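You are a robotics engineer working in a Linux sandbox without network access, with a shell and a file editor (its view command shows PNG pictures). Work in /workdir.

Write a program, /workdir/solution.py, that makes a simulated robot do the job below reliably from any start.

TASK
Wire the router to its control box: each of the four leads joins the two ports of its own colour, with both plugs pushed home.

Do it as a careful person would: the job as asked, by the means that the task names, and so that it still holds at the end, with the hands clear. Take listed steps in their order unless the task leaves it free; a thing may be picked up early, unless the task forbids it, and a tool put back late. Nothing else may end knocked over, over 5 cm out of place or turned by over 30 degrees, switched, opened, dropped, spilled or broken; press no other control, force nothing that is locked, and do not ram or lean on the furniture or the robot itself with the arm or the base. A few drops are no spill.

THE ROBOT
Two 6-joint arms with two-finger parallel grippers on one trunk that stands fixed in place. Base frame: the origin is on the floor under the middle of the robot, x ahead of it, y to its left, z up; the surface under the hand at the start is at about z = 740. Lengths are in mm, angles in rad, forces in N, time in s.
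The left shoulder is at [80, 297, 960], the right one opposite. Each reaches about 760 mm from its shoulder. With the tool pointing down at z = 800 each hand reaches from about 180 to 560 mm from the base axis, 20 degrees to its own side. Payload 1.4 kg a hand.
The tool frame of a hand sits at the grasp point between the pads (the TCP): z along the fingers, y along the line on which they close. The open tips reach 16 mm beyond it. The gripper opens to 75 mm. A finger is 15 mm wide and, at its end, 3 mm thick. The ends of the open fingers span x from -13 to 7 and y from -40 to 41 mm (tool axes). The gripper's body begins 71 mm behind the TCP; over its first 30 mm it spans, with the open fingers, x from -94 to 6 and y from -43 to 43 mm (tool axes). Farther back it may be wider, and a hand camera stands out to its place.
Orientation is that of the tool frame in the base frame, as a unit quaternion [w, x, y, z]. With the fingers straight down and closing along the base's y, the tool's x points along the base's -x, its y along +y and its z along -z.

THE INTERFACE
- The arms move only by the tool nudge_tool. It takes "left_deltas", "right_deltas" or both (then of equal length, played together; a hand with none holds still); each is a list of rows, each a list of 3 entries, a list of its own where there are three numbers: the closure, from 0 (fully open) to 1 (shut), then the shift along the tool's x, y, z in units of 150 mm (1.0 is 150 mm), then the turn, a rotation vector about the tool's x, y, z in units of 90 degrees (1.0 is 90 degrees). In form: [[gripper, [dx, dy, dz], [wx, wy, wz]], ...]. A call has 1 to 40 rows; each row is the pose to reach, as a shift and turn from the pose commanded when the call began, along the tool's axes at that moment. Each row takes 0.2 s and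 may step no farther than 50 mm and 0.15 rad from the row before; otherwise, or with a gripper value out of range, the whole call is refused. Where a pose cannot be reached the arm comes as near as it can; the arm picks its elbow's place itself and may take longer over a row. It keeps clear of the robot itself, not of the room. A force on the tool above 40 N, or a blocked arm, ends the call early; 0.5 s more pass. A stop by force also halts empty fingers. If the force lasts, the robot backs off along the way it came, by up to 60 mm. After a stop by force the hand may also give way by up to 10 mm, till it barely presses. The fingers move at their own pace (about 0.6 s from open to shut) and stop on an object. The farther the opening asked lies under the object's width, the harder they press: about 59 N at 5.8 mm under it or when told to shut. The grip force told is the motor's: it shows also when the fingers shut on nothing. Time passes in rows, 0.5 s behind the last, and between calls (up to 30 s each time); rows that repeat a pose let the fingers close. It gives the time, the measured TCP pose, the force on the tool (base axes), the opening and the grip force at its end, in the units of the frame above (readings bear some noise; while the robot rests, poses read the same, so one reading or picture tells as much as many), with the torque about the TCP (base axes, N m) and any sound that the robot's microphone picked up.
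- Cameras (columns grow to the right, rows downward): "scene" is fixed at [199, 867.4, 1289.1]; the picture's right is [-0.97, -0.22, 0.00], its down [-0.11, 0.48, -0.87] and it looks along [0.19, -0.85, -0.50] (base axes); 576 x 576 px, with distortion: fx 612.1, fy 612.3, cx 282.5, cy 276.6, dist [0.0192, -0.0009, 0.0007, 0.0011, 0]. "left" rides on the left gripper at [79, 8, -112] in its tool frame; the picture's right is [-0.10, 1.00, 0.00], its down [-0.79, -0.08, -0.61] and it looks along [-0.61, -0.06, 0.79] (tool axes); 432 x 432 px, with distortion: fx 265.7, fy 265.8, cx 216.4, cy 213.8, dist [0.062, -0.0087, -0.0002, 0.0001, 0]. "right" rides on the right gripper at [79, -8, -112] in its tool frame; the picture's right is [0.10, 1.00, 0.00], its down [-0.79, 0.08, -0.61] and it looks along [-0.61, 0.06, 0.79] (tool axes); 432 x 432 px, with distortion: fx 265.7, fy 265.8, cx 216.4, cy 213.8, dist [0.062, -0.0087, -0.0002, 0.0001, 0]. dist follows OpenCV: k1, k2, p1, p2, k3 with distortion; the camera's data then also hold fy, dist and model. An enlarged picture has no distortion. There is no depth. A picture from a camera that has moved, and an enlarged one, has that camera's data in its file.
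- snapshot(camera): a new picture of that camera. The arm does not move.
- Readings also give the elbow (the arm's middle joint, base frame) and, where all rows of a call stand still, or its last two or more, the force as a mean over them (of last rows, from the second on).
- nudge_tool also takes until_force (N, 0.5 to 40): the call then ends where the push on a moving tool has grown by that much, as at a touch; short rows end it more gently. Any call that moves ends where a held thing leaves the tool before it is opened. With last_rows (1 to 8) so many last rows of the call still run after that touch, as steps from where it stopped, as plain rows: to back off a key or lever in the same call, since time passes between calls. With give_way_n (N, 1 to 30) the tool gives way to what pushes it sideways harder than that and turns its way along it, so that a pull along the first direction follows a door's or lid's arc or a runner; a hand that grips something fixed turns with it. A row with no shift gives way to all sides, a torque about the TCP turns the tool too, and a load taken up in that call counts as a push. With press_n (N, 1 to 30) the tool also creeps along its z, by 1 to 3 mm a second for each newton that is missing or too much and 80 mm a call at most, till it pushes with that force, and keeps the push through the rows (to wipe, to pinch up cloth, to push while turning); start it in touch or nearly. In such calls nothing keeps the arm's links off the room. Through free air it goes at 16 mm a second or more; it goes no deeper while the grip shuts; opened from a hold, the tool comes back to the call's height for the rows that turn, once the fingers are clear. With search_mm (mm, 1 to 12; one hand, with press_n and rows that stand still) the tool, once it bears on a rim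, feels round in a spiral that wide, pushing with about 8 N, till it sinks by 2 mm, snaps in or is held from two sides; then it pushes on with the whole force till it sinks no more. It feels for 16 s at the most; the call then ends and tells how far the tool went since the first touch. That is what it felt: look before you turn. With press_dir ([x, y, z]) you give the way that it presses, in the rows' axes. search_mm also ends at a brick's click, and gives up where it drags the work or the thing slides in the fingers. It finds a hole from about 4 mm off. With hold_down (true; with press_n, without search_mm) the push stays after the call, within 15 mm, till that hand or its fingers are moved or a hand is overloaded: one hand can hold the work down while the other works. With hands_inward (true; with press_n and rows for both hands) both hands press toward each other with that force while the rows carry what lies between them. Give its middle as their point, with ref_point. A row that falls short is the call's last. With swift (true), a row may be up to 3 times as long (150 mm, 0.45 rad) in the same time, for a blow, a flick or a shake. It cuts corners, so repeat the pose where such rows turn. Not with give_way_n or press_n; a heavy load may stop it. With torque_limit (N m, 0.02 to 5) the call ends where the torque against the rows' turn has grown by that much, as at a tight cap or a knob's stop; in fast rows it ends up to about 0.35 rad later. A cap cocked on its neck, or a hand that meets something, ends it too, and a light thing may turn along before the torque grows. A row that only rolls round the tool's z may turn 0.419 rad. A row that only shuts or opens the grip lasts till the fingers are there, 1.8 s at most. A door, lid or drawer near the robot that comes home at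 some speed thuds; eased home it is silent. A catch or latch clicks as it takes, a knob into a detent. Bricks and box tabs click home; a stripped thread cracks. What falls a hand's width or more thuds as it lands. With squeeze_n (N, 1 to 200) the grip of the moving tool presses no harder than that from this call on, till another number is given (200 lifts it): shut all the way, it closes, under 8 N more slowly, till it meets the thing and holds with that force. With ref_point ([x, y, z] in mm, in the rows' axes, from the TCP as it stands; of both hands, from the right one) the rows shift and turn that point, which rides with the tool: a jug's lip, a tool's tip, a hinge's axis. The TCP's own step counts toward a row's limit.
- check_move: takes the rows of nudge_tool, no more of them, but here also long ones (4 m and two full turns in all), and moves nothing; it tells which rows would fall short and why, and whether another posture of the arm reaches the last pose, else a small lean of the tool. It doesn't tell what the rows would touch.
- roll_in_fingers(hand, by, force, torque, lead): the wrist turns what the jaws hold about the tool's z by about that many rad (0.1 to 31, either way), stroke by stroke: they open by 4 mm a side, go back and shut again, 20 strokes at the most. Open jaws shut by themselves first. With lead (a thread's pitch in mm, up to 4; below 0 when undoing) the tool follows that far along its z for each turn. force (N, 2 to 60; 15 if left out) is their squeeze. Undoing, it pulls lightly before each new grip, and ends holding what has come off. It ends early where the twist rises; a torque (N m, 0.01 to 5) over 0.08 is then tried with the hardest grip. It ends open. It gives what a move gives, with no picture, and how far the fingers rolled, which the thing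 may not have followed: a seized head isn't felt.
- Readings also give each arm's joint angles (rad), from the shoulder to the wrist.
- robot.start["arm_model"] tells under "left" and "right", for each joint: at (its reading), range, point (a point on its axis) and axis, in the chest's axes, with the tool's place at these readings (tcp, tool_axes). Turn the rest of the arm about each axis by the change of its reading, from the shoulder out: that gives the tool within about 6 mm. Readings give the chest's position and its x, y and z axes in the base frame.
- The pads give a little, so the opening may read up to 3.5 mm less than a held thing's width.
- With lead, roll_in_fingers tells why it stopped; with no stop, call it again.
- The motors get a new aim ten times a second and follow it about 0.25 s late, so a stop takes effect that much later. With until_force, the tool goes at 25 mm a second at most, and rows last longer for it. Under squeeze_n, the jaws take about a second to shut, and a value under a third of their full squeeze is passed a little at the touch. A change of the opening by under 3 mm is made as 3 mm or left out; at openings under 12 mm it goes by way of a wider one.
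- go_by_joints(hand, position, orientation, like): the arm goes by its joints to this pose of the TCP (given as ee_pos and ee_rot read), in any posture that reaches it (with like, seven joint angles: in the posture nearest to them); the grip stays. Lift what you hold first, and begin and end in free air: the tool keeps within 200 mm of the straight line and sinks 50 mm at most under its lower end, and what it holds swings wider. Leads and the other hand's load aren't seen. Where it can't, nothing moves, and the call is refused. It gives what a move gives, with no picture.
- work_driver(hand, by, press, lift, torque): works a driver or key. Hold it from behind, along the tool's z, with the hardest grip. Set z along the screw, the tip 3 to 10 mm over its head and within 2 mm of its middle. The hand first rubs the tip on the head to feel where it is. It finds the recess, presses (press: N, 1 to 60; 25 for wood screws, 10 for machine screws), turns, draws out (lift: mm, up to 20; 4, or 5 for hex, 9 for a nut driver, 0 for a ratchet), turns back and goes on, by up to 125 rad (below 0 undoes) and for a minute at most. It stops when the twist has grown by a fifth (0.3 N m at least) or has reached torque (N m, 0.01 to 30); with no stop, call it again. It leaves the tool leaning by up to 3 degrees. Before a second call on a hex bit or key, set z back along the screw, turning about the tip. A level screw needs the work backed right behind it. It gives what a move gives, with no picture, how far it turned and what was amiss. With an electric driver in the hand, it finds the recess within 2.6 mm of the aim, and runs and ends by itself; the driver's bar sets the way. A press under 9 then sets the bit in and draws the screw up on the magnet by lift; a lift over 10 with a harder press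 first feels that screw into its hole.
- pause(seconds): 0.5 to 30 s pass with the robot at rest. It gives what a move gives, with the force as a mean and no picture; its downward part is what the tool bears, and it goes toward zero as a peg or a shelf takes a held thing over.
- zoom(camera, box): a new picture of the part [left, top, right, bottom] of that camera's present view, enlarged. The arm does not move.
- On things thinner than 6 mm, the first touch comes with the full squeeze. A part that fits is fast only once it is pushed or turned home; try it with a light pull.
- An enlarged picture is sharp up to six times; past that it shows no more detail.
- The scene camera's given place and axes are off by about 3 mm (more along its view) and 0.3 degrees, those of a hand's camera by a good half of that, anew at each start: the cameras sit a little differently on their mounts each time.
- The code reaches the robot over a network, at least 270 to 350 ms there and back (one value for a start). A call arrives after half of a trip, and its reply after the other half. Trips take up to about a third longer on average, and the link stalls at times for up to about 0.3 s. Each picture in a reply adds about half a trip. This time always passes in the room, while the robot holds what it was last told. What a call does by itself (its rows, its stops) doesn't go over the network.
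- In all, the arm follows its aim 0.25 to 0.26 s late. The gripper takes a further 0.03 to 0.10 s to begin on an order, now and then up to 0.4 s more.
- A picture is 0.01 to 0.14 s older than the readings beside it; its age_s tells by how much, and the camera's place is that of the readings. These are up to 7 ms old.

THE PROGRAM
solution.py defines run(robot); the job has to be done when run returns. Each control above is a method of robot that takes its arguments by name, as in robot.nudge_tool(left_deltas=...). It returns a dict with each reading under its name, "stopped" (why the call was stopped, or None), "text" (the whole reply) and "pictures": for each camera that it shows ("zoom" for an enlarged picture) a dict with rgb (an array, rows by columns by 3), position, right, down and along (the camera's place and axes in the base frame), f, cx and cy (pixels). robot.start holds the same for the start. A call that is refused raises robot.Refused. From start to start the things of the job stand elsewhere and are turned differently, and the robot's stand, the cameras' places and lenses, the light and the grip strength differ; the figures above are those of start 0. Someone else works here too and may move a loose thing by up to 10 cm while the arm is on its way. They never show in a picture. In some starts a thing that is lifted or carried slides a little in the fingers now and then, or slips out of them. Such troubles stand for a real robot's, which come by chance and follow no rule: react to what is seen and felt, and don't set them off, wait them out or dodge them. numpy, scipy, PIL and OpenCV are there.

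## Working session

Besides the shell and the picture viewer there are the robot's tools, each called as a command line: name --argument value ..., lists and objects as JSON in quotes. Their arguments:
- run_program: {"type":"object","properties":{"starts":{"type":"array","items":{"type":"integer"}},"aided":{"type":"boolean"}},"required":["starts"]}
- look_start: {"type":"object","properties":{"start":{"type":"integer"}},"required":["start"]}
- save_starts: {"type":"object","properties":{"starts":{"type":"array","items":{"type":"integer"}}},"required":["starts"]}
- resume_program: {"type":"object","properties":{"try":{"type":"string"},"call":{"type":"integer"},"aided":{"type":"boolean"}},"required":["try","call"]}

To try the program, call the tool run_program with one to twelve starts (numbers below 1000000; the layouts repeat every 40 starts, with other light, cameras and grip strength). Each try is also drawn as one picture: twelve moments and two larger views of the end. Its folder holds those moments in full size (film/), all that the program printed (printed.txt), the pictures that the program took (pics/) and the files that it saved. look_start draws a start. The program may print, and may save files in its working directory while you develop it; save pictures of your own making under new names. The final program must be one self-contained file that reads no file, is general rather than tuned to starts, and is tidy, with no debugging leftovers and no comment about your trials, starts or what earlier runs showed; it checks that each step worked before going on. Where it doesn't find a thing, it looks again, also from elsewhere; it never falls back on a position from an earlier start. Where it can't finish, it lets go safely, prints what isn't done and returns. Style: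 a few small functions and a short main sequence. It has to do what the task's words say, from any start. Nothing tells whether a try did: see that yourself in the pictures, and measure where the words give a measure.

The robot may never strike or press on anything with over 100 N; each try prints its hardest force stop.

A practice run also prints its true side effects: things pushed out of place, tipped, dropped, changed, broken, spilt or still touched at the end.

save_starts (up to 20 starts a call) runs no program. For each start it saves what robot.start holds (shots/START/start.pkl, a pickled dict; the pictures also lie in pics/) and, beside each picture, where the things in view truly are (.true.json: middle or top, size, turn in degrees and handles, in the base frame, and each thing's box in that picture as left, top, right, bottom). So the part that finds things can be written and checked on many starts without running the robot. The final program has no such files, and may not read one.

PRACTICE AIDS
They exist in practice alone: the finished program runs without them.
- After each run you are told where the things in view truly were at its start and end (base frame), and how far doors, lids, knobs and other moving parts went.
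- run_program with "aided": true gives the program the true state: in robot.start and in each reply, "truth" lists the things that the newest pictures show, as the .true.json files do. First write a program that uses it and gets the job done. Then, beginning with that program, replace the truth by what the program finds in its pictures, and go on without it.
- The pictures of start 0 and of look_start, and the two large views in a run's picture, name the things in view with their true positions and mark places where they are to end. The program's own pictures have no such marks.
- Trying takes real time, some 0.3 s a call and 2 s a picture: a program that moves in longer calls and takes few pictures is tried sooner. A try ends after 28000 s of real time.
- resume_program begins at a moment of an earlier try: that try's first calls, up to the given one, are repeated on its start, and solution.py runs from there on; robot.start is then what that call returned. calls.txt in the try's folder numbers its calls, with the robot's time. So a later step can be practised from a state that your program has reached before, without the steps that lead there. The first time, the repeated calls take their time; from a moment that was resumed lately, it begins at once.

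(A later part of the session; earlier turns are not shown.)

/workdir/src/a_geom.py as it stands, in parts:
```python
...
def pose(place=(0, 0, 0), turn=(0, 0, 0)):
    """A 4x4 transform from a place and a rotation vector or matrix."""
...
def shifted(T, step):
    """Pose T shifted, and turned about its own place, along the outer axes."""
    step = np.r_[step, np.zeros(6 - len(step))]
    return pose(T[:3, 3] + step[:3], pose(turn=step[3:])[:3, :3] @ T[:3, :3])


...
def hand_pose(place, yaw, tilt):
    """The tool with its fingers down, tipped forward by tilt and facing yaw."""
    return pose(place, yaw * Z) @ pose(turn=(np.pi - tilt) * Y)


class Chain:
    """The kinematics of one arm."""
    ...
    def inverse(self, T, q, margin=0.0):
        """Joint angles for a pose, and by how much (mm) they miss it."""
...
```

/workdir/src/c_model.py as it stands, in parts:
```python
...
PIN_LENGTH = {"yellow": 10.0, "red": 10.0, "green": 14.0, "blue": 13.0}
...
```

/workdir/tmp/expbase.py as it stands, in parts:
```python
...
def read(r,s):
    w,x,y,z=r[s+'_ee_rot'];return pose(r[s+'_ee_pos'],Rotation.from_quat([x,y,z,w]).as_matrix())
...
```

```bash
cd /workdir; cat src/c_model.py src/d_arm.py; cat tmp/dbg.py tmp/e.py tmp/dev.py tmp/tile.py
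```

```text
# ---------------------------------------------------------------- the things
# A plug's frame sits in the middle of its body's front face, a port's in its mouth; x points inward.

BODY_LENGTH, BODY_HEIGHT = 32.0, 16.0
SLEEVE_LENGTH, SLEEVE_RADII = 12.0, (5.0, 3.2)
BODY_WIDTH = {"yellow": 16.0, "red": 16.0, "green": 16.0, "blue": 18.0}
BODY_ROUND = {"yellow": 4.15, "red": 4.15, "green": 4.15, "blue": 2.85}
PIN_LENGTH = {"yellow": 10.0, "red": 10.0, "green": 14.0, "blue": 13.0}
PORT_PITCH, PLATE_HALF, STRIPE, PANEL_TOP = 46.0, (18.0, 15.0), (3.0, 13.0), 23.0
PORT_Y = PORT_PITCH * (1.5 - np.arange(4))


def plug_hulls(colour):
    """Points on the plug's two convex parts, its body and its sleeve."""
    k = np.arange(700) + 0.5
    height, angle = 1 - k / 350, k * np.pi * (3 - np.sqrt(5))
    ball = np.c_[height, np.sqrt(1 - height ** 2)[:, None] * np.c_[np.cos(angle), np.sin(angle)]]
    half = np.array([BODY_LENGTH, BODY_WIDTH[colour], BODY_HEIGHT]) / 2
    body = np.sign(ball) * (half - BODY_ROUND[colour]) + BODY_ROUND[colour] * ball - half[0] * X
    angle = np.linspace(0, 2 * np.pi, 48, endpoint=False)
    ring = np.c_[0 * angle, np.cos(angle), np.sin(angle)]
    sleeve = np.vstack([ring * SLEEVE_RADII[0], ring * SLEEVE_RADII[1] - SLEEVE_LENGTH * X]) - BODY_LENGTH * X
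    return body, sleeve


def plug_outline(colour):
    hulls = plug_hulls(colour)

    def outline(view, T):
        rims = []
        for hull in hulls:
            pixels = view.project(carry(T, hull)).astype(np.float32)
            order = cv2.convexHull(pixels, returnPoints=False)[:, 0]
            rims.append((hull[np.r_[order, order[0]]], pixels[np.r_[order, order[0]]]))
        parts = []
        for (points, pixels), (_, other), count in zip(rims, rims[::-1], (130, 50)):
            way = np.r_[0, np.cumsum(norm(np.diff(pixels, axis=0), axis=1))]
            at = np.linspace(0, way[-1], count, endpoint=False)
            side = np.diff(pixels, axis=0)[np.searchsorted(way, at, "right") - 1]
            normals = side[:, ::-1] * [1, -1] / norm(side, axis=1)[:, None]
            points = np.array([np.interp(at, way, c) for c in points.T]).T
            free = [cv2.pointPolygonTest(other, tuple(p), True) < -2 for p in view.project(carry(T, points))]
            free &= points[:, 0] > 0.7 - BODY_LENGTH - SLEEVE_LENGTH
            parts.append((colour, points[free], normals[free]))
        return parts
    return outline


def panel_outline(order):
    """The borders of a panel's four plates and of the stripes on its top, from left to right."""
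    (wide, high), along = PLATE_HALF, np.linspace(-0.75, 0.75, 10)[:, None]
    sides = [(s * high * Z + along * wide * Y, s * Y) for s in (1, -1)]
    sides += [(s * wide * Y + along * high * Z, -s * Z) for s in (1, -1)]
    sides += [(x * X + PANEL_TOP * Z + along * wide * Y, s * Y) for x, s in zip(STRIPE, (-1, 1))]
    points = np.vstack([side[0] for side in sides])
    tangents = np.repeat([side[1] for side in sides], len(along), axis=0)

    def outline(view, T):
        parts = []
        for colour, y in zip(order, PORT_Y):
            side = view.project(carry(T, points + y * Y + tangents)) - view.project(carry(T, points + y * Y))
            parts.append((colour, points + y * Y, side[:, ::-1] * [-1, 1] / norm(side, axis=1)[:, None]))
        return parts
    return outline


# ---------------------------------------------------------------- the arms

FULL_OPENING = 75.0
STIFFNESS = np.array([80, 80, 80, 10, 10, 10]) * 1e3  # of the joints, N mm / rad
SLACK = np.array([7, 18, 15, 14, 7, 6]) * 1e-3  # how far friction holds a joint behind its order, rad


class Arm:
    """One arm, ordered joint by joint so that friction and softness can be made up for.

    T is the tool's pose as read, and error leads from there to the pose that the pictures show.
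    """

    def __init__(self, robot, side):
        self.robot, self.side, self.chain = robot, side, Chain(robot.start, side)
        self.sign = 1 if side == "left" else -1
        self.take(robot.start)
        self.order, self.way, self.load = self.q.copy(), np.zeros(6), np.zeros(6)
        self.opening, self.error, self.synced = FULL_OPENING, np.eye(4), False
        self.lens = View({"pictures": {side: robot.start["pictures"][side]}})
        self.camera = inv(self.T) @ self.lens.T

    def take(self, reply):
        self.reply = reply
        w, x, y, z = reply[self.side + "_ee_rot"]
        self.T = pose(reply[self.side + "_ee_pos"], Rotation.from_quat([x, y, z, w]).as_matrix())
        self.q = self.chain.inverse(self.T, np.array(reply[self.side + "_joint angles"])[Chain.JOINTS])[0]
        self.width = reply[self.side + "_width"]

    @property
    def here(self):
        return self.error @ self.T

    def sync(self):
        """Gives the present order anew as an absolute pose, since nudges only add to the last."""
        T = self.chain.forward(self.order)[0]
        x, y, z, w = Rotation.from_matrix(T[:3, :3]).as_quat()
        self.take(self.robot.go_by_joints(hand=self.side, position=T[:3, 3].tolist(), orientation=[w, x, y, z]))
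        self.synced = True

    def play(self, orders, **options):
        """Plays joint orders, one a row. False if the robot stopped on the way."""
        steps = []
        for order in np.clip(orders, *self.chain.range.T):
            last = steps[-1] if steps else self.order
            step = gap(self.chain.forward(last)[0], self.chain.forward(order)[0])
            count = int(max(norm(step[:3]) / 45, norm(step[3:]) / 0.135)) + 1
            steps += list(np.linspace(last, order, count + 1)[1:])
        for first in range(0, len(steps), 40):
            origin, part = inv(self.chain.forward(self.order)[0]), steps[first:first + 40]
            rows = [[1 - self.opening / FULL_OPENING, (D[:3, 3] / 150).tolist(), (rotvec(D) * 2 / np.pi).tolist()]
                    for D in (origin @ self.chain.forward(order)[0] for order in part)]
            self.take(self.robot.nudge_tool(**{self.side + "_deltas": rows}, **options))
            self.order = part[-1]
            if self.reply["stopped"]:
                self.order, self.way, self.load, self.synced = self.q.copy(), np.zeros(6), np.zeros(6), False
                return False
        return True

    def travel(self, *goals, speed=30.0, rest=3):
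        """Moves along straight lines, by speed mm a row, leading each joint by its slack."""
        T, q, orders = self.T, self.q, []
        for goal in goals:
            step = gap(T, inv(self.error) @ goal)
            count = int(max(norm(step[:3]) / speed, norm(step[3:]) / 0.1)) + 1
            for k in range(1, count + 1):
                q, last = self.chain.inverse(shifted(T, step * k / count), q, 0.03)[0], q
                self.way = np.where(abs(q - last) > 1e-3, np.sign(q - last), self.way)
                orders.append(q + self.way * SLACK)
            T = shifted(T, step)
        self.load = np.zeros(6)
        return self.play(orders + orders[-1:] * rest)

    def adjust(self, step, force=(0, 0, 0), gain=0.9):
        """Shifts and turns the tool a little while it pushes with force."""
        J = self.chain.forward(self.q)[1]
        weight = np.array([1, 1, 1, 100, 100, 100])
        A = J * weight[:, None]
        change = gain * np.linalg.solve(A.T @ A + 30 * np.eye(6), A.T @ (weight * step))
        way = np.where(abs(change) > 1e-3, np.sign(change), self.way)
        change = np.where(way * change > 0, change, 0)
        load = J[:3].T @ force / STIFFNESS
        order = self.order + change + 0.8 * (way - self.way) * SLACK + load - self.load
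        self.way, self.load = way, load
        return self.play([order] * 3)

    def settle(self, goal, tolerance=1.0, tries=5):
        for _ in range(tries):
            step = gap(self.here, goal)
            if norm(step[:3]) < tolerance and norm(step[3:]) < 0.02 * tolerance:
                return True
            self.adjust(step)
        return False

    def grip(self, opening, **options):
        self.opening = opening
        return self.play([self.order] * 5, **options)

    def look(self, points=None, margin=0):
        """A picture, enlarged to the given points of the camera's frame."""
        if points is None:
            return View(self.robot.snapshot(camera=self.side))
        pixels = np.clip(self.lens.project(np.array(points)), 0, self.lens.size)
        half = np.clip(np.ptp(pixels, axis=0).max() / 2 + margin, 36, self.lens.size.min() / 2)
        middle = np.clip((pixels.min(0) + pixels.max(0)) / 2, half, self.lens.size - half)
        return View(self.robot.zoom(camera=self.side, box=np.r_[middle - half, middle + half].round().tolist()))

import pickle
np.set_printoptions(precision=2,suppress=True,linewidth=170)
DEG=np.array([1,1,1,57.296,57.296,57.296])
LOG=[];NP=[0]
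def draw(view,outline,T,tag):
    im=view.rgb.astype(np.uint8).copy()
    for c,p,n in outline(view,T):
        uv=view.project(carry(T,p));off=find_edges(view,c,uv,n,3)
        for u,o in zip(uv,off): cv2.circle(im,tuple(np.round(u).astype(int)),1,(0,0,0) if np.isnan(o) else (255,255,255) if abs(o)<.8 else (255,0,255),-1)
    NP[0]+=1;cv2.imwrite('d%03d_%s.jpg'%(NP[0],tag),im[...,::-1]);
def say(a,*k):
    r=a.reply;s=a.side
    print('%.1f'%r['time'],*k,'| F',r[s+'_contact_force'],'w',a.width,r[s+'_grasp_force'],'lag',(1000*(a.order-a.q)).round(),r['stopped'] or '',[ (k,v) for k,v in r.items() if 'sound' in k or 'hear' in k])

def corners(G): return carry(G,[[x,y,z] for x in(-44,10) for y in(-9,9) for z in(-8,8)])
def see_plug(a,c,G,spread,reaches,margin,tag):
    v=a.look(corners(G),margin);o=plug_outline(c)
    T,sc=fit_outline(v,o,G,spread,reaches);draw(v,o,T,tag);return T,sc,v
def see_panel(a,order,W,tag,reaches=(16,10,6,4,3,3),y=0):
    G=inv(a.here@a.camera)@W
    v=a.look(carry(G,[[0,y+dy,z] for dy in(-70,70) for z in(-15,23)]),0);o=panel_outline(order)
    T,sc=fit_outline(v,o,G,[10,10,10,.1,.1,.1],reaches);draw(v,o,T,tag)
    a.error=W@inv(T)@inv(a.camera)@inv(a.T);return sc
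def run(robot):
    a=Arm(robot,'left');a.sync();c='green';order=['blue','yellow','red','green']
    W=pose([538,300,785])
    P=pose([412,398+29-14,748],np.pi/2*Z)
    GR=hand_pose([-23,0,12],0,np.radians(32))
    a.opening=32
    a.travel(shifted(P@GR,[0,-10,45]));say(a,'hover',gap(a.here,shifted(P@GR,[0,-10,45]))*DEG)
    for up in(45,16,0):
        G=inv(a.here@a.camera)@P
        T,sc,v=see_plug(a,c,G,[10,10,10,.05,.05,.2],[40,24,16,10,6,4,3,3] if up==45 else [16,10,6,4,3,3],20,'plug')
        print('seen',sc,gap(P,a.here@a.camera@T)*DEG);P=a.here@a.camera@T
        if up==0:break
        goal=shifted(P@GR,[0,0,16 if up==45 else 0])
        a.travel(goal,speed=8);say(a,'travel',gap(a.here,goal)*DEG)
        for i in range(2):
            a.adjust(gap(a.here,goal));say(a,'adjust',gap(a.here,goal)*DEG)
    print('before',gap(inv(GR),a.camera@T)*DEG)
    a.grip(0);say(a,'shut')
    H,sc,v=see_plug(a,c,T,[5,5,5,.1,.1,.1],[16,10,6,4,3,3],5,'shut');print('shut',sc,gap(inv(GR),a.camera@H)*DEG)
    a.travel(shifted(a.here,[0,0,50]),speed=15);say(a,'up')
    H,sc,v=see_plug(a,c,H,[5,5,5,.1,.1,.1],[16,10,6,4,3,3],5,'up');print('up',sc,gap(inv(GR),a.camera@H)*DEG)
    port=W@pose([0,PORT_Y[3],0])
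    def goal(d): return port@pose([-d-PIN_LENGTH[c],0,0])@inv(a.camera@H)
    a.travel(shifted(goal(35),[0,0,10]));say(a,'front');a.look();a.look(None)
    H,sc,v=see_plug(a,c,H,[5,5,5,.1,.1,.1],[16,10,6,4,3,3],5,'front');print('front',sc,gap(inv(GR),a.camera@H)*DEG)
    print(see_panel(a,order,W,'panel',(24,16,10,6,4,3,3),PORT_Y[3]+20))
    a.travel(goal(14),speed=8)
    for d in(10,6,3,0,-2):
        sc=see_panel(a,order,W,'panel',y=PORT_Y[3]+20);say(a,'next',d,round(sc,2),gap(port,a.here@a.camera@H@pose([PIN_LENGTH[c],0,0]))*DEG)
        a.adjust(gap(a.here,goal(d)))
    sc=see_panel(a,order,W,'panel',y=PORT_Y[3]+20);say(a,'end',round(sc,2),gap(port,a.here@a.camera@H@pose([PIN_LENGTH[c],0,0]))*DEG)
    for f in(6,10,14,18,22,25,28,31,34,37):
        st=gap(a.here,goal(0));st[0]=1
        a.adjust(st,force=f*X,gain=.6)
        sc=see_panel(a,order,W,'panel',y=PORT_Y[3]+20);e=gap(port,a.here@a.camera@H@pose([PIN_LENGTH[c],0,0]));say(a,'push',f,round(sc,2),e*DEG)
        print([k for k in a.reply if k not in robot.start])
        if e[0]>13.5: break
    robot.zoom(camera='scene',box=[90,290,186,386])
    H,sc,v=see_plug(a,c,H,[5,5,5,.1,.1,.1],[16,10,6,4,3,3],5,'in');print('in',sc,gap(inv(GR),a.camera@H)*DEG)
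    a.adjust(np.zeros(6));say(a,'relax');a.grip(30);say(a,'open');a.travel(a.here@pose([0,0,-50]),speed=10);a.look()
import glob,pickle,json,sys
from PIL import Image
for f in sorted(glob.glob('/workdir/src/[a-y]_*.py')): exec(compile(open(f).read(),f,'exec'))
np.set_printoptions(precision=2,suppress=True,linewidth=170)
DEG=np.array([1,1,1,57.296,57.296,57.296])
def V(p): return View({'pictures':{'x':p}})
def draw(view,outline,T,k=1,im=None):
    im=cv2.resize(view.rgb.astype(np.uint8),None,fx=k,fy=k,interpolation=cv2.INTER_CUBIC) if im is None else im
    for c,p,n in outline(view,T):
        uv=view.project(carry(T,p));off=find_edges(view,c,uv,n,3)
        for u,o in zip(uv,off): cv2.circle(im,tuple(np.round((u+.5)*k-.5).astype(int)),1,(0,0,0) if np.isnan(o) else (255,255,255) if abs(o)<.8 else (255,0,255),-1)
    return im
def tile(ims,c,name='/workdir/tmp/t.png',sz=None):
    if sz: ims=[cv2.resize(i,(sz,int(sz*i.shape[0]/i.shape[1])),interpolation=cv2.INTER_AREA) for i in ims]
    ims=list(ims)
    while len(ims)%c: ims.append(0*ims[0])
    Image.fromarray(np.vstack([np.hstack(ims[i:i+c]) for i in range(0,len(ims),c)])).save(name)
import sys,glob,numpy as np,cv2
out=sys.argv[1];c=int(sys.argv[2]);sz=int(sys.argv[3]);fs=sys.argv[4:]
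ims=[]
for f in fs:
    im=cv2.imread(f);h,w=im.shape[:2];k=sz/max(h,w);im=cv2.resize(im,(int(w*k),int(h*k)),interpolation=cv2.INTER_AREA if k<1 else cv2.INTER_CUBIC)
    b=np.zeros((sz,sz,3),np.uint8);b[:im.shape[0],:im.shape[1]]=im
    cv2.putText(b,f.split('/')[-1][:-4],(3,14),0,.5,(0,255,255),1);ims.append(b)
while len(ims)%c: ims.append(np.zeros((sz,sz,3),np.uint8))
cv2.imwrite(out,np.vstack([np.hstack(ims[i:i+c]) for i in range(0,len(ims),c)]))
```

```bash
cd /workdir; python3 tmp/tile.py tmp/t.png 3 500 start0/pics/000_scene.png start0/pics/000_left.png start0/pics/000_right.png shots/7/pics/000_scene.png shots/7/pics/000_left.png shots/7/pics/000_right.png; cat runs/011_start0/printed.txt | cut -c1-200; ls runs/011_start0 runs/011_start0/pics; cat shots/0/pics/000_left.true.json | head -50; cat tmp/kin.py tmp/k2.py tmp/k3.py | head -120
```

```text
5.9 hover [ 0.9   2.    0.3   0.49 -0.02  0.08] | F [-5.9, -1.1, 1.1] w 32.0 0.1 lag [ -8.  21. -19. -14.  15.   5.]  []
seen 0.984 [-1.57  4.81  0.23  2.86  0.5  -0.04]
9.0 travel [ 1.61  1.84  1.06  0.48 -0.19  0.01] | F [0.8, -1.2, 3.7] w 32.0 0.1 lag [ -8.  19.  11. -15.  15.  -8.]  []
10.4 adjust [ 1.31 -0.56  0.56  0.22 -0.13  0.11] | F [-6.3, -2.0, 1.0] w 32.0 0.0 lag [ -4.  20. -18. -11.  18.  -1.]  []
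11.8 adjust [ 0.91  0.24  0.46  0.07 -0.18  0.26] | F [-6.5, 0.6, 1.4] w 32.0 0.0 lag [  7.  21. -21.  14.  19.  13.]  []
seen 0.9590163934426229 [ 0.2  -2.45 -0.41 -0.07  0.17 -0.17]
14.4 travel [ 0.88 -0.3   0.48  0.07 -0.45  0.13] | F [0.1, 1.3, 3.5] w 32.0 0.0 lag [  8.  15.  18. -20.   8.  10.]  []
15.8 adjust [-0.32 -0.4   0.28  0.07 -0.09  0.07] | F [3.9, 1.2, -0.5] w 32.0 0.0 lag [ 10. -16.  21. -20.   9.  13.]  []
17.2 adjust [-0.32 -0.3   0.28 -0.01 -0.01  0.1 ] | F [5.1, 0.5, -0.5] w 32.0 0.0 lag [ 10. -17.  21. -18.   9.  16.]  []
seen 0.8376068376068376 [ 0.77 -1.89  0.56 -0.08 -0.09 -0.15]
before [ 1.32 -0.41 -1.94  0.12  0.08 -0.01]
19.8 shut | F [3.3, 1.5, -0.7] w 15.0 59.0 lag [  5. -16.  16. -11.  -0.   8.]  []
shut 0.5847457627118644 [ 1.49  0.72 -2.51  0.17  0.42  0.02]
22.5 up | F [-1.1, 0.9, -3.4] w 15.0 58.9 lag [  5. -24. -13.   2.   7.   3.]  []
up 0.5338983050847458 [ 1.11  0.65 -1.98  0.52  0.11 -0.05]
27.7 front | F [-3.8, 1.8, 1.9] w 15.0 59.0 lag [ 10.  24. -24. -12.  -8.  -8.]  []
front 0.4152542372881356 [ 1.11  0.98 -2.91 -0.75 -1.04 -0.6 ]
0.4
31.8 next 10 0.41 [-16.99  -1.74   0.58  -0.12   0.09   0.11] | F [-7.5, -0.4, 2.1] w 15.0 58.6 lag [ -9.  25. -25.  15. -11. -13.]  []
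33.7 next 6 0.41 [-10.48   0.48  -1.05  -0.01   0.15  -0.03] | F [-7.6, 0.5, 0.8] w 15.0 59.1 lag [ -6.  21. -19.  10.  -8. -13.]  []
35.6 next 3 0.43 [-7.37  0.01 -0.3  -0.01  0.08 -0.25] | F [-7.6, 0.2, 1.9] w 15.0 59.0 lag [ -7.  24. -25.  13.  -7.  -7.]  []
37.5 next 0 0.45 [-1.58 -0.86  0.31 -0.06 -0.13 -0.27] | F [-6.8, 0.5, 0.7] w 15.0 58.8 lag [ -7.  19. -19.  14.   6.   4.]  []
39.5 next -2 0.46 [-0.06 -0.89  0.53  0.01  0.1  -0.12] | F [-8.5, 0.5, 1.3] w 15.0 58.6 lag [ -9.  20. -14.   7.   4.   4.]  []
41.3 end 0.45 [ 0.48 -0.41 -0.44 -0.01  0.13 -0.2 ] | F [-8.5, 1.3, 1.5] w 15.0 59.5 lag [ -9.  19. -15.   5.   5.   5.]  []
43.4 push 6 0.46 [ 4.07  0.54  0.84 -0.04 -0.46  0.15] | F [-8.9, -0.5, 0.4] w 15.0 58.8 lag [ -12.    8.  -44. -113.   15.    4.]  []
['left_mean force', 'right_mean force', "left joints allow a turn about the tool's z of"]
45.3 push 10 0.46 [ 8.69  0.56  0.83 -0.47 -1.41  0.09] | F [-13.5, 0.2, -0.2] w 15.0 58.8 lag [ -11.   -1.  -72. -164.   16.   -5.]  []
['left_mean force', 'right_mean force', "left joints allow a turn about the tool's z of"]
47.2 push 14 0.48 [10.28  0.55  0.75 -0.25 -0.86  0.25] | F [-21.6, 3.0, -0.2] w 15.0 59.0 lag [  -3.  -11.  -86. -248.   37.   -5.]  []
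['left_mean force', 'right_mean force', "left joints allow a turn about the tool's z of"]
49.1 push 18 0.47 [11.01  0.56  0.77 -0.17 -0.7   0.16] | F [-26.4, 3.7, 0.6] w 15.0 59.0 lag [  -6.  -17. -108. -328.   42.   -8.]  []
['left_mean force', 'right_mean force', "left joints allow a turn about the tool's z of"]
51.5 push 22 0.47 [14.8   0.48  0.75  0.02 -0.9   0.2 ] | F [-1.5, -1.0, 0.9] w 15.0 59.0 lag [0. 0. 0. 0. 0. 0.] stopped in row 3 (left hand): the arm was blocked; the commanded pose is now the measu
['left_mean force', 'right_mean force', "left joints allow a turn about the tool's z of", 'heard', 'stops so far', 'stopped in row 3 (left hand)']
in 0.4067796610169492 [ 1.21  0.96 -2.89 -0.75 -0.83 -0.45]
54.4 relax | F [-1.4, -1.0, 0.7] w 15.0 58.9 lag [-1. -2.  1. -8.  1. -1.]  []
56.4 open | F [-2.9, 0.7, 0.3] w 30.0 0.0 lag [ 0. -2.  2. -8.  4.  1.]  []
runs/011_start0:
calls.txt
d001_plug.jpg
d002_plug.jpg
d003_plug.jpg
d004_shut.jpg
d005_up.jpg
d006_front.jpg
d007_panel.jpg
d008_panel.jpg
d009_panel.jpg
d010_panel.jpg
d011_panel.jpg
d012_panel.jpg
d013_panel.jpg
d014_panel.jpg
d015_panel.jpg
d016_panel.jpg
d017_panel.jpg
d018_panel.jpg
d019_in.jpg
film
film.png
pics
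printed.txt
solution.py

runs/011_start0/pics:
000_left.json
000_left.png
000_right.json
000_right.png
000_scene.json
000_scene.png
004_zoom.json
004_zoom.png
009_zoom.json
009_zoom.png
014_zoom.json
014_zoom.png
016_zoom.json
016_zoom.png
019_zoom.json
019_zoom.png
022_left.json
022_left.png
023_left.json
023_left.png
024_zoom.json
024_zoom.png
025_zoom.json
025_zoom.png
027_zoom.json
027_zoom.png
030_zoom.json
030_zoom.png
032_zoom.json
032_zoom.png
034_zoom.json
034_zoom.png
037_zoom.json
037_zoom.png
039_zoom.json
039_zoom.png
041_zoom.json
041_zoom.png
044_zoom.json
044_zoom.png
046_zoom.json
046_zoom.png
048_zoom.json
048_zoom.png
051_zoom.json
051_zoom.png
052_zoom.json
052_zoom.png
053_zoom.json
053_zoom.png
058_left.json
058_left.png
{"time_s": 0.0, "things": [{"name": "yellow lead", "centre": [353.0, 66.0, 744.0], "corners": [[347.0, 302.0, 748.0], [347.0, 302.0, 748.0], [347.0, -169.0, 748.0], [347.0, -169.0, 748.0]], "top_z": 748.0, "box": [-5, 112, 260, 145]}, {"name": "yellow plug", "centre": [346.0, 326.0, 748.0], "size": [16.0, 16.0, 54.0], "yaw": 3.0, "tilt": 90, "foot_top_z": [740.0, 756.0], "box": [259, 105, 301, 123]}, {"name": "yellow plug", "centre": [347.0, -193.0, 748.0], "size": [16.0, 16.0, 54.0], "yaw": 178.0, "tilt": 90, "foot_top_z": [740.0, 756.0]}, {"name": "red lead", "centre": [365.0, 166.0, 744.0], "corners": [[348.0, 398.0, 748.0], [348.0, 398.0, 748.0], [373.0, -67.0, 748.0], [373.0, -67.0, 748.0]], "top_z": 748.0, "box": [2, 107, 337, 154]}, {"name": "red plug", "centre": [347.0, 423.0, 748.0], "size": [16.0, 16.0, 54.0], "yaw": 2.0, "tilt": 90, "foot_top_z": [740.0, 756.0], "box": [335, 99, 381, 117]}, {"name": "red plug", "centre": [372.0, -92.0, 748.0], "size": [16.0, 16.0, 54.0], "yaw": 178.0, "tilt": 90, "foot_top_z": [740.0, 756.0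], "box": [-4, 147, 7, 157]}, {"name": "green lead", "centre": [412.0, 136.0, 743.0], "corners": [[412.0, 371.0, 748.0], [412.0, 371.0, 748.0], [414.0, -99.0, 748.0], [414.0, -99.0, 748.0]], "top_z": 748.0, "box": [-1, 154, 307, 180]}, {"name": "green plug", "centre": [412.0, 398.0, 748.0], "size": [16.0, 16.0, 58.0], "yaw": 0.0, "tilt": 90, "foot_top_z": [740.0, 756.0], "box": [306, 149, 349, 164]}, {"name": "green plug", "centre": [414.0, -126.0, 748.0], "size": [16.0, 16.0, 58.0], "yaw": -180.0, "tilt": 90, "foot_top_z": [740.0, 756.0]}, {"name": "blue lead", "centre": [488.0, 168.0, 743.0], "corners": [[494.0, 403.0, 748.0], [494.0, 403.0, 748.0], [485.0, -67.0, 748.0], [485.0, -67.0, 748.0]], "top_z": 748.0, "box": [43, 196, 285, 215]}, {"name": "blue plug", "centre": [494.0, 429.0, 748.0], "size": [18.0, 16.0, 57.0], "yaw": -1.0, "tilt": 90, "foot_top_z": [740.0, 756.0], "box": [320, 195, 359, 209]}, {"name": "blue plug", "centre": [484.0, -93.0, 748.0], "size": [18.0, 16.0, 57.0], "yaw": 179.0, "tilt": 90, "foot_top_z": [740.0, 756.0], "box": [8, 207, 44, 220]}, {"name": "side slat", "centre": [460.0, -406.0, 763.0], "size": [215.0, 9.0, 38.0], "yaw": 0.0, "tilt": 0, "foot_top_z": [744.0, 782.0]}, {"name": "side slat", "centre": [460.0, -368.0, 763.0], "size": [215.0, 9.0, 38.0], "yaw": 0.0, "tilt": 0, "foot_top_z": [744.0, 782.0]}, {"name": "side slat", "centre": [460.0, -330.0, 763.0], "size": [215.0, 9.0, 38.0], "yaw": 0.0, "tilt": 0, "foot_top_z": [744.0, 782.0]}, {"name": "short divider", "centre": [480.0, -275.0, 789.0], "size": [132.0, 5.0, 90.0], "yaw": 0.0, "tilt": 0, "foot_top_z": [744.0, 834.0]}]}import numpy as np, pickle
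from scipy.spatial.transform import Rotation as Rot
from scipy.optimize import least_squares
class Kin:
    def __init__(s,start,side):
        m=start['arm_model'][side]
        s.at=np.array(m['at']);s.rng=np.array(m['range']);s.pt=np.array(m['point']);s.ax=np.array(m['axis'])
        s.tcp=np.array(m['tcp']);s.R0=np.array(m['tool_axes']).T
        s.o=np.array(start['chest position']);s.idx=[0,1,3,4,5,6]
    def fk(s,q,pts=False):
        R=np.eye(3);t=np.zeros(3);P=[]
        for i in s.idx:
            P.append(R@s.pt[i]+t+s.o)
            r=Rot.from_rotvec(s.ax[i]/np.linalg.norm(s.ax[i])*(q[i]-s.at[i])).as_matrix()
            t=t+R@(s.pt[i]-r@s.pt[i]);R=R@r
        if pts: return np.array(P)
        return R@s.tcp+t+s.o,R@s.R0
    def ik(s,p,R,q0=None):
        q0=s.at.copy() if q0 is None else q0.copy()
        def f(x):
            q=q0.copy();q[s.idx]=x;a,B=s.fk(q)
            return np.r_[a-p,200*Rot.from_matrix(B@R.T).as_rotvec()]
        lo,hi=s.rng[s.idx].T
        r=least_squares(f,np.clip(q0[s.idx],lo+1e-3,hi-1e-3),bounds=(lo,hi))
        q=q0.copy();q[s.idx]=r.x
        return q,np.linalg.norm(r.fun)
def tool(yaw,tilt):
    R0=np.diag([-1.,1,-1])
    return Rot.from_euler('z',yaw,degrees=True).as_matrix()@Rot.from_euler('y',-tilt,degrees=True).as_matrix()@R0
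if __name__=='__main__':
    st=pickle.load(open('/workdir/shots/0/start.pkl','rb'))
    np.set_printoptions(precision=2,suppress=True,linewidth=150)
    L=Kin(st,'left');Rr=Kin(st,'right')
    print(tool(0,30))
    for tilt in (0,15,30,45):
        print('tilt',tilt)
        for p in ([280,180,748],[280,500,748],[510,500,748],[520,200,748],[400,350,748]):
            q,e=L.ik(np.array(p,float),tool(90,tilt));print(' L grasp',p,q,round(e,1))
        for p in ([280,-330,748],[280,-20,748],[510,-20,748],[530,-320,748],[400,-150,748]):
            q,e=Rr.ik(np.array(p,float),tool(-90,tilt));print(' R grasp',p,q,round(e,1))
        for p in ([480,150,775],[560,400,775],[560,150,775]):
            q,e=L.ik(np.array(p,float),tool(0,tilt));print(' L ins',p,q,round(e,1))
        for p in ([480,-150,775],[560,100,775],[480,100,775]):
            q,e=Rr.ik(np.array(p,float),tool(0,tilt));print(' R ins',p,q,round(e,1))
import pickle,sys,json
sys.path.insert(0,'/workdir/tmp')
from v0 import *
from kin import *
from PIL import Image
L=pickle.load(open('/workdir/runs/005_start0/log.pkl','rb'))
st=pickle.load(open('/workdir/shots/0/start.pkl','rb'));K=Kin(st,'left')
def mat(q): return Rot.from_quat([q[1],q[2],q[3],q[0]]).as_matrix()
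cm=dict(a=([460,300,830],tool(0,30)),b=([480,300,860],tool(0,10)),c=([480,350,800],tool(0,40)),d=([480,250,830],tool(20,25)),e=([460,60,860],tool(0,20)),f=([480,30,810],tool(0,35)),g=([400,300,860],tool(0,0)))
for l in L:
    if len(l['tag'])==1:
        r=l['last'];q=np.array(r['left_joint angles']);p,R=K.fk(q);Rm=mat(r['left_ee_rot']);c=l['pic']
        print(l['tag'],p-r['left_ee_pos'],np.degrees(Rot.from_matrix(R@Rm.T).as_rotvec()),'cam',Rm.T@(c['position']-r['left_ee_pos']),end=' ')
        if l['tag'] in cm: print('qerr mrad',1000*(q-K.ik(np.array(cm[l['tag']][0],float),cm[l['tag']][1],q)[0])[K.idx].round(4),r['left_contact_force'],r['left_moment'])
        else: print()
l=[l for l in L if l['tag']=='hs'][0];r=l['last'];p=l['pic'];Rm=mat(r['left_ee_rot'])
xs,zs=np.meshgrid(np.arange(30,-110,-.2),np.arange(-110,40,.2))
P=np.stack([xs,0*xs+1,zs],-1)@Rm.T+r['left_ee_pos']
uv=proj(p,(P-p['position'])@axes(p).T).astype(np.float32)
im=cv2.remap(p['rgb'],uv[...,0],uv[...,1],cv2.INTER_CUBIC);im=(255*(im/255)**.6).astype(np.uint8)
for x in range(30,-110,-10): cv2.line(im,((30-x)*5,0),((30-x)*5,749),(255,255,0) if x else (255,0,0),1);cv2.putText(im,str(x),((30-x)*5,12),0,.4,(255,255,255))
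for z in range(-110,40,10): cv2.line(im,(0,(z+110)*5),(699,(z+110)*5),(255,255,0) if z else (255,0,0),1);cv2.putText(im,str(z),(0,(z+110)*5),0,.4,(255,255,255))
Image.fromarray(im).save('tmp/t.png')
l=[l for l in L if l['tag']=='hz'][0];r=l['last'];p=l['pic'];Rm=mat(r['left_ee_rot'])
for X in([0,0,0],[0,0,16],[7,0,16],[-3,0,16]): print(X,proj(p,axes(p)@(Rm@X+r['left_ee_pos']-p['position'])))
g=p['rgb'].max(2)<90;g[:220]=0;ys,xs=np.nonzero(g);print(ys.min(),xs[ys<ys.min()+3].min(),xs[ys<ys.min()+3].max())
import pickle,sys,json,glob
sys.path.insert(0,'/workdir/tmp')
from v0 import *
from kin import *
d=sorted(glob.glob('/workdir/runs/*'))[-1]
REC=pickle.load(open(d+'/rec.pkl','rb'))
st=pickle.load(open('/workdir/shots/0/start.pkl','rb'));K=Kin(st,'left')
def jac(K,q):
    p,R=K.fk(q);J=[]
    for i in K.idx:
        a=q.copy();a[i]+=1e-5;p2,R2=K.fk(a);J.append(np.r_[(p2-p)/1e-5/1000,Rot.from_matrix(R2@R.T).as_rotvec()/1e-5])
    return np.array(J).T
for x in REC:
    r=x['r'];q=np.array(r['left_joint angles']);e=(q-K.ik(x['p'],x['R'],q)[0])[K.idx]
    F=r.get('left_mean force',r['left_contact_force']);tau=jac(K,q).T@np.r_[F,r['left_moment']]
    print(x['tag'],x['p'],np.array(r['left_ee_pos']),np.array(F),'e',(1000*e).round(),'tau',tau)
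```

View /workdir/tmp/t.png

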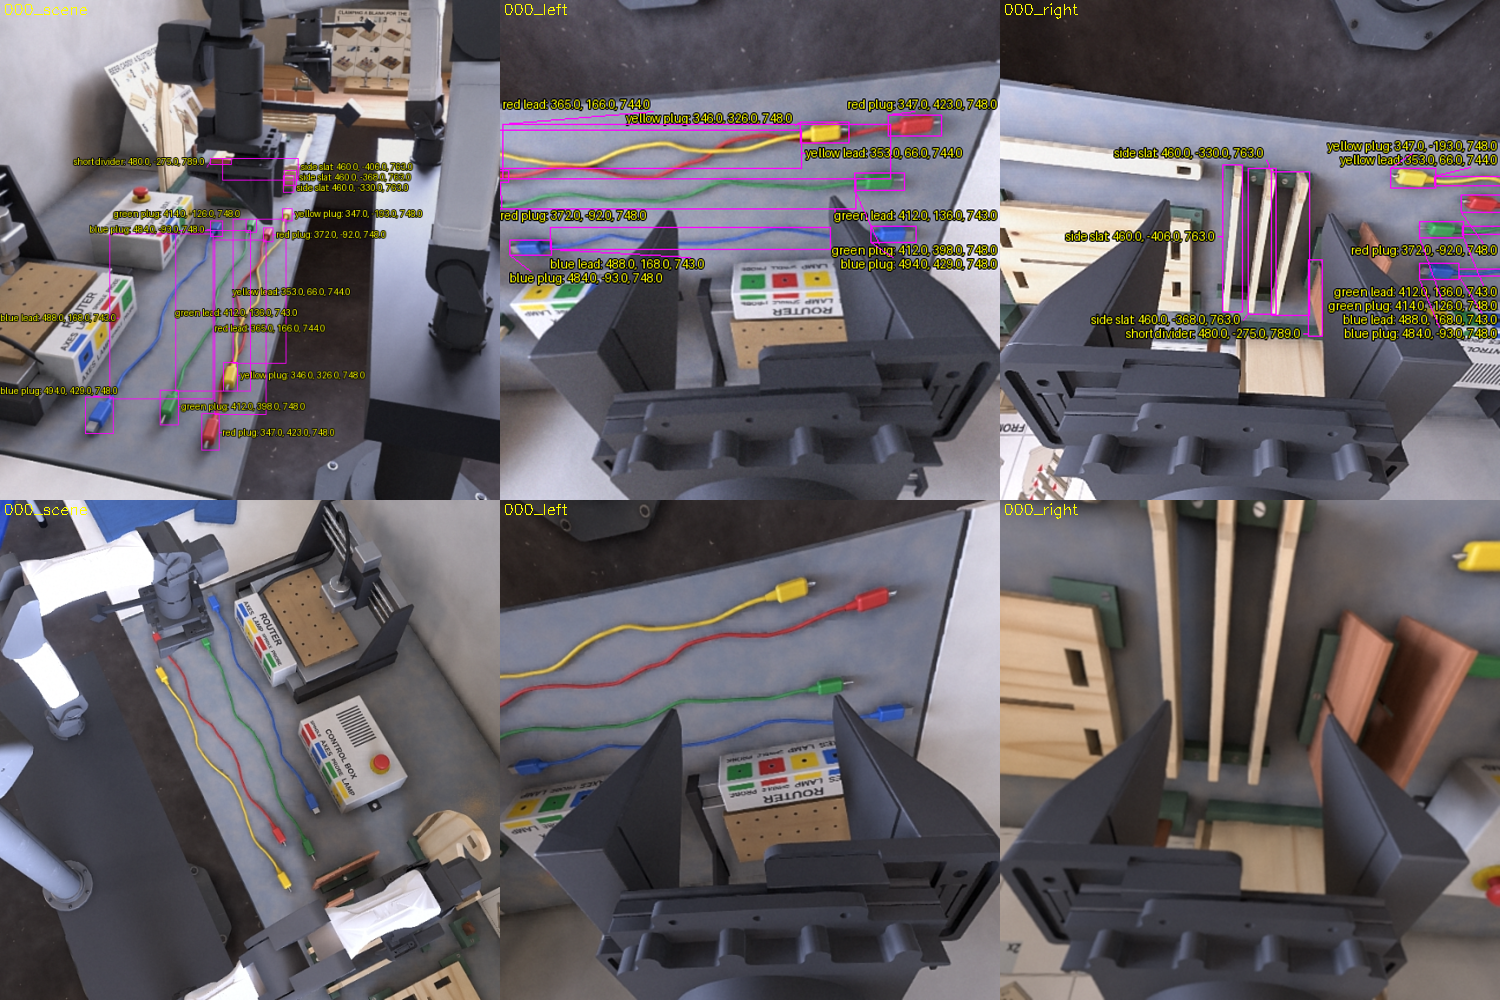

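```bash
cd /workdir; cat > tmp/feas.py <<'E'
exec(open('/workdir/tmp/dev.py').read())
def truth(k):
    th={}
    for f in glob.glob(f'/workdir/shots/{k}/pics/*.true.json'):
        for t in json.load(open(f))['things']: th[(t['name'],tuple(t['centre']))]=t
    return list(th.values())
if __name__=='__main__':
  tilt=np.radians(32)
  for k in range(40):
    st=pickle.load(open(f'/workdir/shots/{k}/start.pkl','rb'));th=truth(k)
    ch={s:Chain(st,s) for s in('left','right')}
    dv=[t['centre'] for t in th if 'divider' in t['name']]
    def ok(s,T,m=.12):
        q0=ch[s].at.copy()
        q,e=ch[s].inverse(T,q0,m)
        if e>.1:q,e=ch[s].inverse(T,q,m)
        return e<.5
    out=[]
    dx=dv[0][0] if dv else None
    for t in sorted([t for t in th if 'plug' in t['name']],key=lambda t:(abs(t['yaw'])>90,t['name'])):
        c=t['name'].split()[0];yaw=np.radians(t['yaw']+90)
        P=pose(t['centre'],yaw*Z)@pose([t['size'][2]/2-PIN_LENGTH[c]-16,0,0])
        r=''
        for s in('left','right'):
            b='--'
            for d in (0,10,-10,20,-20,30,-30,40,-40):
                if all(ok(s,shifted(P@pose(turn=np.radians(d)*Z)@hand_pose([-7,0,12],0,tilt),[0,0,u])) for u in(0,50)): b='%2d'%abs(d);break
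            r+=b+'/'
        out.append(c[0]+r[:-1])
    print(k,[(d[0],d[1]) for d in dv][:2],' '.join(out))
  st=pickle.load(open(f'/workdir/shots/0/start.pkl','rb'));ch={s:Chain(st,s) for s in('left','right')}
  for tl in(32,38):
   for x in(490,540):
    for s in ch:
        ys=[y for y in range(-300,500,10) if all(ch[s].inverse(hand_pose([x-23+d,y,797],0,np.radians(tl)),ch[s].inverse(hand_pose([x-23+d,y,797],0,np.radians(tl)),ch[s].at,.1)[0],.1)[1]<.5 for d in(-70,40))]
        print(tl,x,s,min(ys),max(ys))
  print(ch['left'].range)
E
python3 tmp/feas.py; ls runs/005_start0/pics
```

```text
0 [(480.0, -275.0)] b 0/-- g 0/-- r 0/-- y 0/-- b 0/20 g 0/20 r 0/30 y 0/20
1 [(430.0, -229.0), (430.0, -275.0)] b 0/-- g 0/-- r 0/-- y 0/-- b 0/20 g 0/30 r 0/20 y 0/30
2 [(430.0, -279.0), (430.0, -325.0)] b 0/-- g 0/-- r 0/-- y 0/-- b20/20 g 0/20 r 0/20 y 0/20
3 [] b 0/-- g 0/-- r 0/-- y10/-- b--/20 g 0/30 r 0/ 0 y 0/20
4 [(480.0, -379.0), (480.0, -425.0)] b10/-- g 0/-- r10/-- y10/ 0 b--/ 0 g--/ 0 r--/ 0 y--/ 0
5 [(430.0, -279.0), (430.0, -325.0)] b 0/-- g 0/-- r 0/-- y 0/-- b--/10 g 0/20 r 0/20 y 0/10
6 [(430.0, -279.0), (430.0, -325.0)] b 0/-- g 0/-- r 0/-- y 0/-- b--/10 g10/10 r 0/20 y 0/40
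7 [(430.0, -225.0)] b 0/-- g 0/-- r 0/-- y 0/-- b 0/30 g 0/30 r 0/30 y 0/20
8 [(430.0, -329.0), (430.0, -375.0)] b 0/-- g 0/-- r 0/-- y 0/-- b--/10 g--/ 0 r 0/10 y 0/20
9 [(480.0, -329.0), (480.0, -375.0)] b 0/-- g 0/-- r 0/-- y 0/-- b--/ 0 g--/20 r 0/10 y 0/20
10 [(480.0, -279.0), (480.0, -325.0)] b 0/-- g 0/-- r 0/-- y 0/-- b10/20 g20/10 r 0/30 y 0/10
11 [(430.0, -275.0)] b 0/-- g 0/-- r 0/-- y 0/-- b 0/10 g 0/20 r 0/30 y 0/20
12 [(430.0, -325.0)] b 0/-- g 0/-- r 0/-- y 0/-- b--/10 g 0/20 r 0/10 y 0/40
13 [(430.0, -279.0), (430.0, -325.0)] b 0/-- g 0/-- r 0/-- y30/30 b 0/20 g 0/10 r 0/30 y 0/20
14 [(480.0, -275.0)] b 0/-- g 0/-- r 0/-- y 0/-- b10/20 g 0/20 r 0/20 y 0/30
15 [(480.0, -329.0), (480.0, -375.0)] b 0/-- g 0/-- r 0/-- y 0/-- b--/10 g--/10 r 0/10 y 0/10
16 [(430.0, -279.0), (430.0, -325.0)] b 0/-- g 0/-- r 0/-- y 0/-- b 0/10 g 0/20 r 0/30 y 0/20
17 [(480.0, -179.0), (480.0, -225.0)] b 0/-- g 0/-- r 0/-- y 0/-- b10/10 g 0/30 r 0/30 y 0/30
18 [(430.0, -179.0), (430.0, -225.0)] b 0/-- g 0/-- r 0/-- y 0/-- b 0/30 g 0/30 r 0/30 y 0/30
19 [(430.0, -279.0), (430.0, -325.0)] b 0/-- g 0/-- r 0/-- y 0/-- b--/10 g 0/20 r 0/20 y 0/30
20 [(430.0, -229.0), (430.0, -275.0)] b 0/-- g 0/-- r 0/-- y 0/-- b 0/20 g 0/30 r 0/40 y 0/30
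21 [(430.0, -279.0), (430.0, -325.0)] b 0/-- g 0/-- r 0/-- y 0/-- b 0/10 g--/ 0 r 0/30 y 0/10
22 [(480.0, -229.0), (480.0, -275.0)] b 0/-- g 0/-- r 0/-- y 0/-- b 0/20 g 0/20 r 0/30 y 0/30
23 [(430.0, -329.0), (430.0, -375.0)] b 0/-- g10/-- r 0/-- y20/ 0 b--/ 0 g--/ 0 r 0/20 y 0/10
24 [(430.0, -325.0)] b 0/-- g 0/-- r 0/-- y 0/-- b40/10 g 0/20 r 0/20 y 0/20
25 [(430.0, -279.0), (430.0, -325.0)] b 0/-- g 0/-- r 0/-- y20/ 0 b20/10 g 0/10 r 0/10 y--/ 0
26 [(430.0, -279.0), (430.0, -325.0)] b 0/-- g 0/-- r 0/-- y 0/-- b 0/20 g 0/20 r 0/10 y 0/30
27 [(430.0, -379.0), (430.0, -425.0)] b 0/-- g20/ 0 r 0/-- y20/ 0 b--/ 0 g--/ 0 r 0/10 y--/ 0
28 [(480.0, -379.0), (480.0, -425.0)] b 0/-- g 0/-- r 0/-- y 0/-- b--/ 0 g--/10 r 0/10 y 0/10
29 [(430.0, -279.0), (430.0, -325.0)] b 0/-- g 0/-- r 0/-- y 0/-- b20/10 g 0/20 r 0/20 y 0/30
30 [(480.0, -179.0), (480.0, -225.0)] b 0/-- g 0/-- r 0/-- y 0/-- b 0/20 g 0/20 r 0/30 y 0/10
31 [(430.0, -379.0), (430.0, -425.0)] b 0/-- g10/-- r10/ 0 y10/ 0 b--/ 0 g--/ 0 r--/10 y 0/10
32 [(430.0, -329.0), (430.0, -375.0)] b 0/-- g 0/-- r 0/-- y30/ 0 b--/ 0 g--/10 r 0/20 y--/ 0
33 [(430.0, -179.0), (430.0, -225.0)] b 0/-- g 0/-- r 0/-- y 0/-- b 0/10 g 0/40 r 0/40 y 0/30
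34 [(480.0, -279.0), (480.0, -325.0)] b 0/-- g 0/-- r10/-- y 0/-- b--/ 0 g--/10 r20/10 y40/20
35 [(430.0, -325.0)] b 0/-- g 0/-- r 0/-- y 0/-- b 0/20 g 0/20 r 0/30 y 0/30
36 [(430.0, -279.0), (430.0, -325.0)] b 0/-- g 0/20 r 0/-- y 0/-- b10/10 g 0/20 r 0/30 y 0/40
37 [(430.0, -329.0), (430.0, -375.0)] b10/-- g 0/-- r10/10 y30/ 0 b--/ 0 g 0/10 r 0/ 0 y--/ 0
38 [(430.0, -229.0), (430.0, -275.0)] b 0/-- g 0/-- r 0/-- y 0/-- b 0/30 g 0/10 r 0/30 y 0/30
39 [(480.0, -179.0), (480.0, -225.0)] b 0/-- g 0/-- r 0/-- y 0/-- b 0/40 g 0/20 r 0/40 y 0/20
32 490 left -90 490
32 490 right -300 90
32 540 left -40 490
32 540 right -300 40
38 490 left -120 490
38 490 right -300 120
38 540 left -70 490
38 540 right -300 70
[[-2.58  3.02]
 [-1.54  2.06]
 [ 0.03  3.05]
 [-1.54  1.54]
 [ 0.03  3.11]
 [-2.06  2.06]]
000_left.json
000_left.png
000_right.json
000_right.png
000_scene.json
000_scene.png
014_left.json
014_left.png
015_zoom.json
015_zoom.png
019_left.json
019_left.png
020_zoom.json
020_zoom.png
024_left.json
024_left.png
025_zoom.json
025_zoom.png
026_zoom.json
026_zoom.png
030_left.json
030_left.png
031_zoom.json
031_zoom.png
035_left.json
035_left.png
036_zoom.json
036_zoom.png
040_left.json
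040_left.png
041_zoom.json
041_zoom.png
047_left.json
047_left.png
048_zoom.json
048_zoom.png
049_zoom.json
049_zoom.png
053_left.json
053_left.png
054_zoom.json
054_zoom.png
055_zoom.json
055_zoom.png
059_left.json
059_left.png
060_zoom.json
060_zoom.png
```

```bash
cd /workdir; python3 tmp/tile.py tmp/t.png 4 432 runs/011_start0/d001* runs/011_start0/d003* runs/011_start0/d005* runs/011_start0/d006* runs/011_start0/d007* runs/011_start0/d011* runs/011_start0/d018* runs/011_start0/pics/052_zoom.png runs/011_start0/pics/023_left.png runs/011_start0/pics/058_left.png runs/011_start0/pics/019_zoom.png runs/011_start0/pics/024_zoom.png
```

```text
(no output)
```

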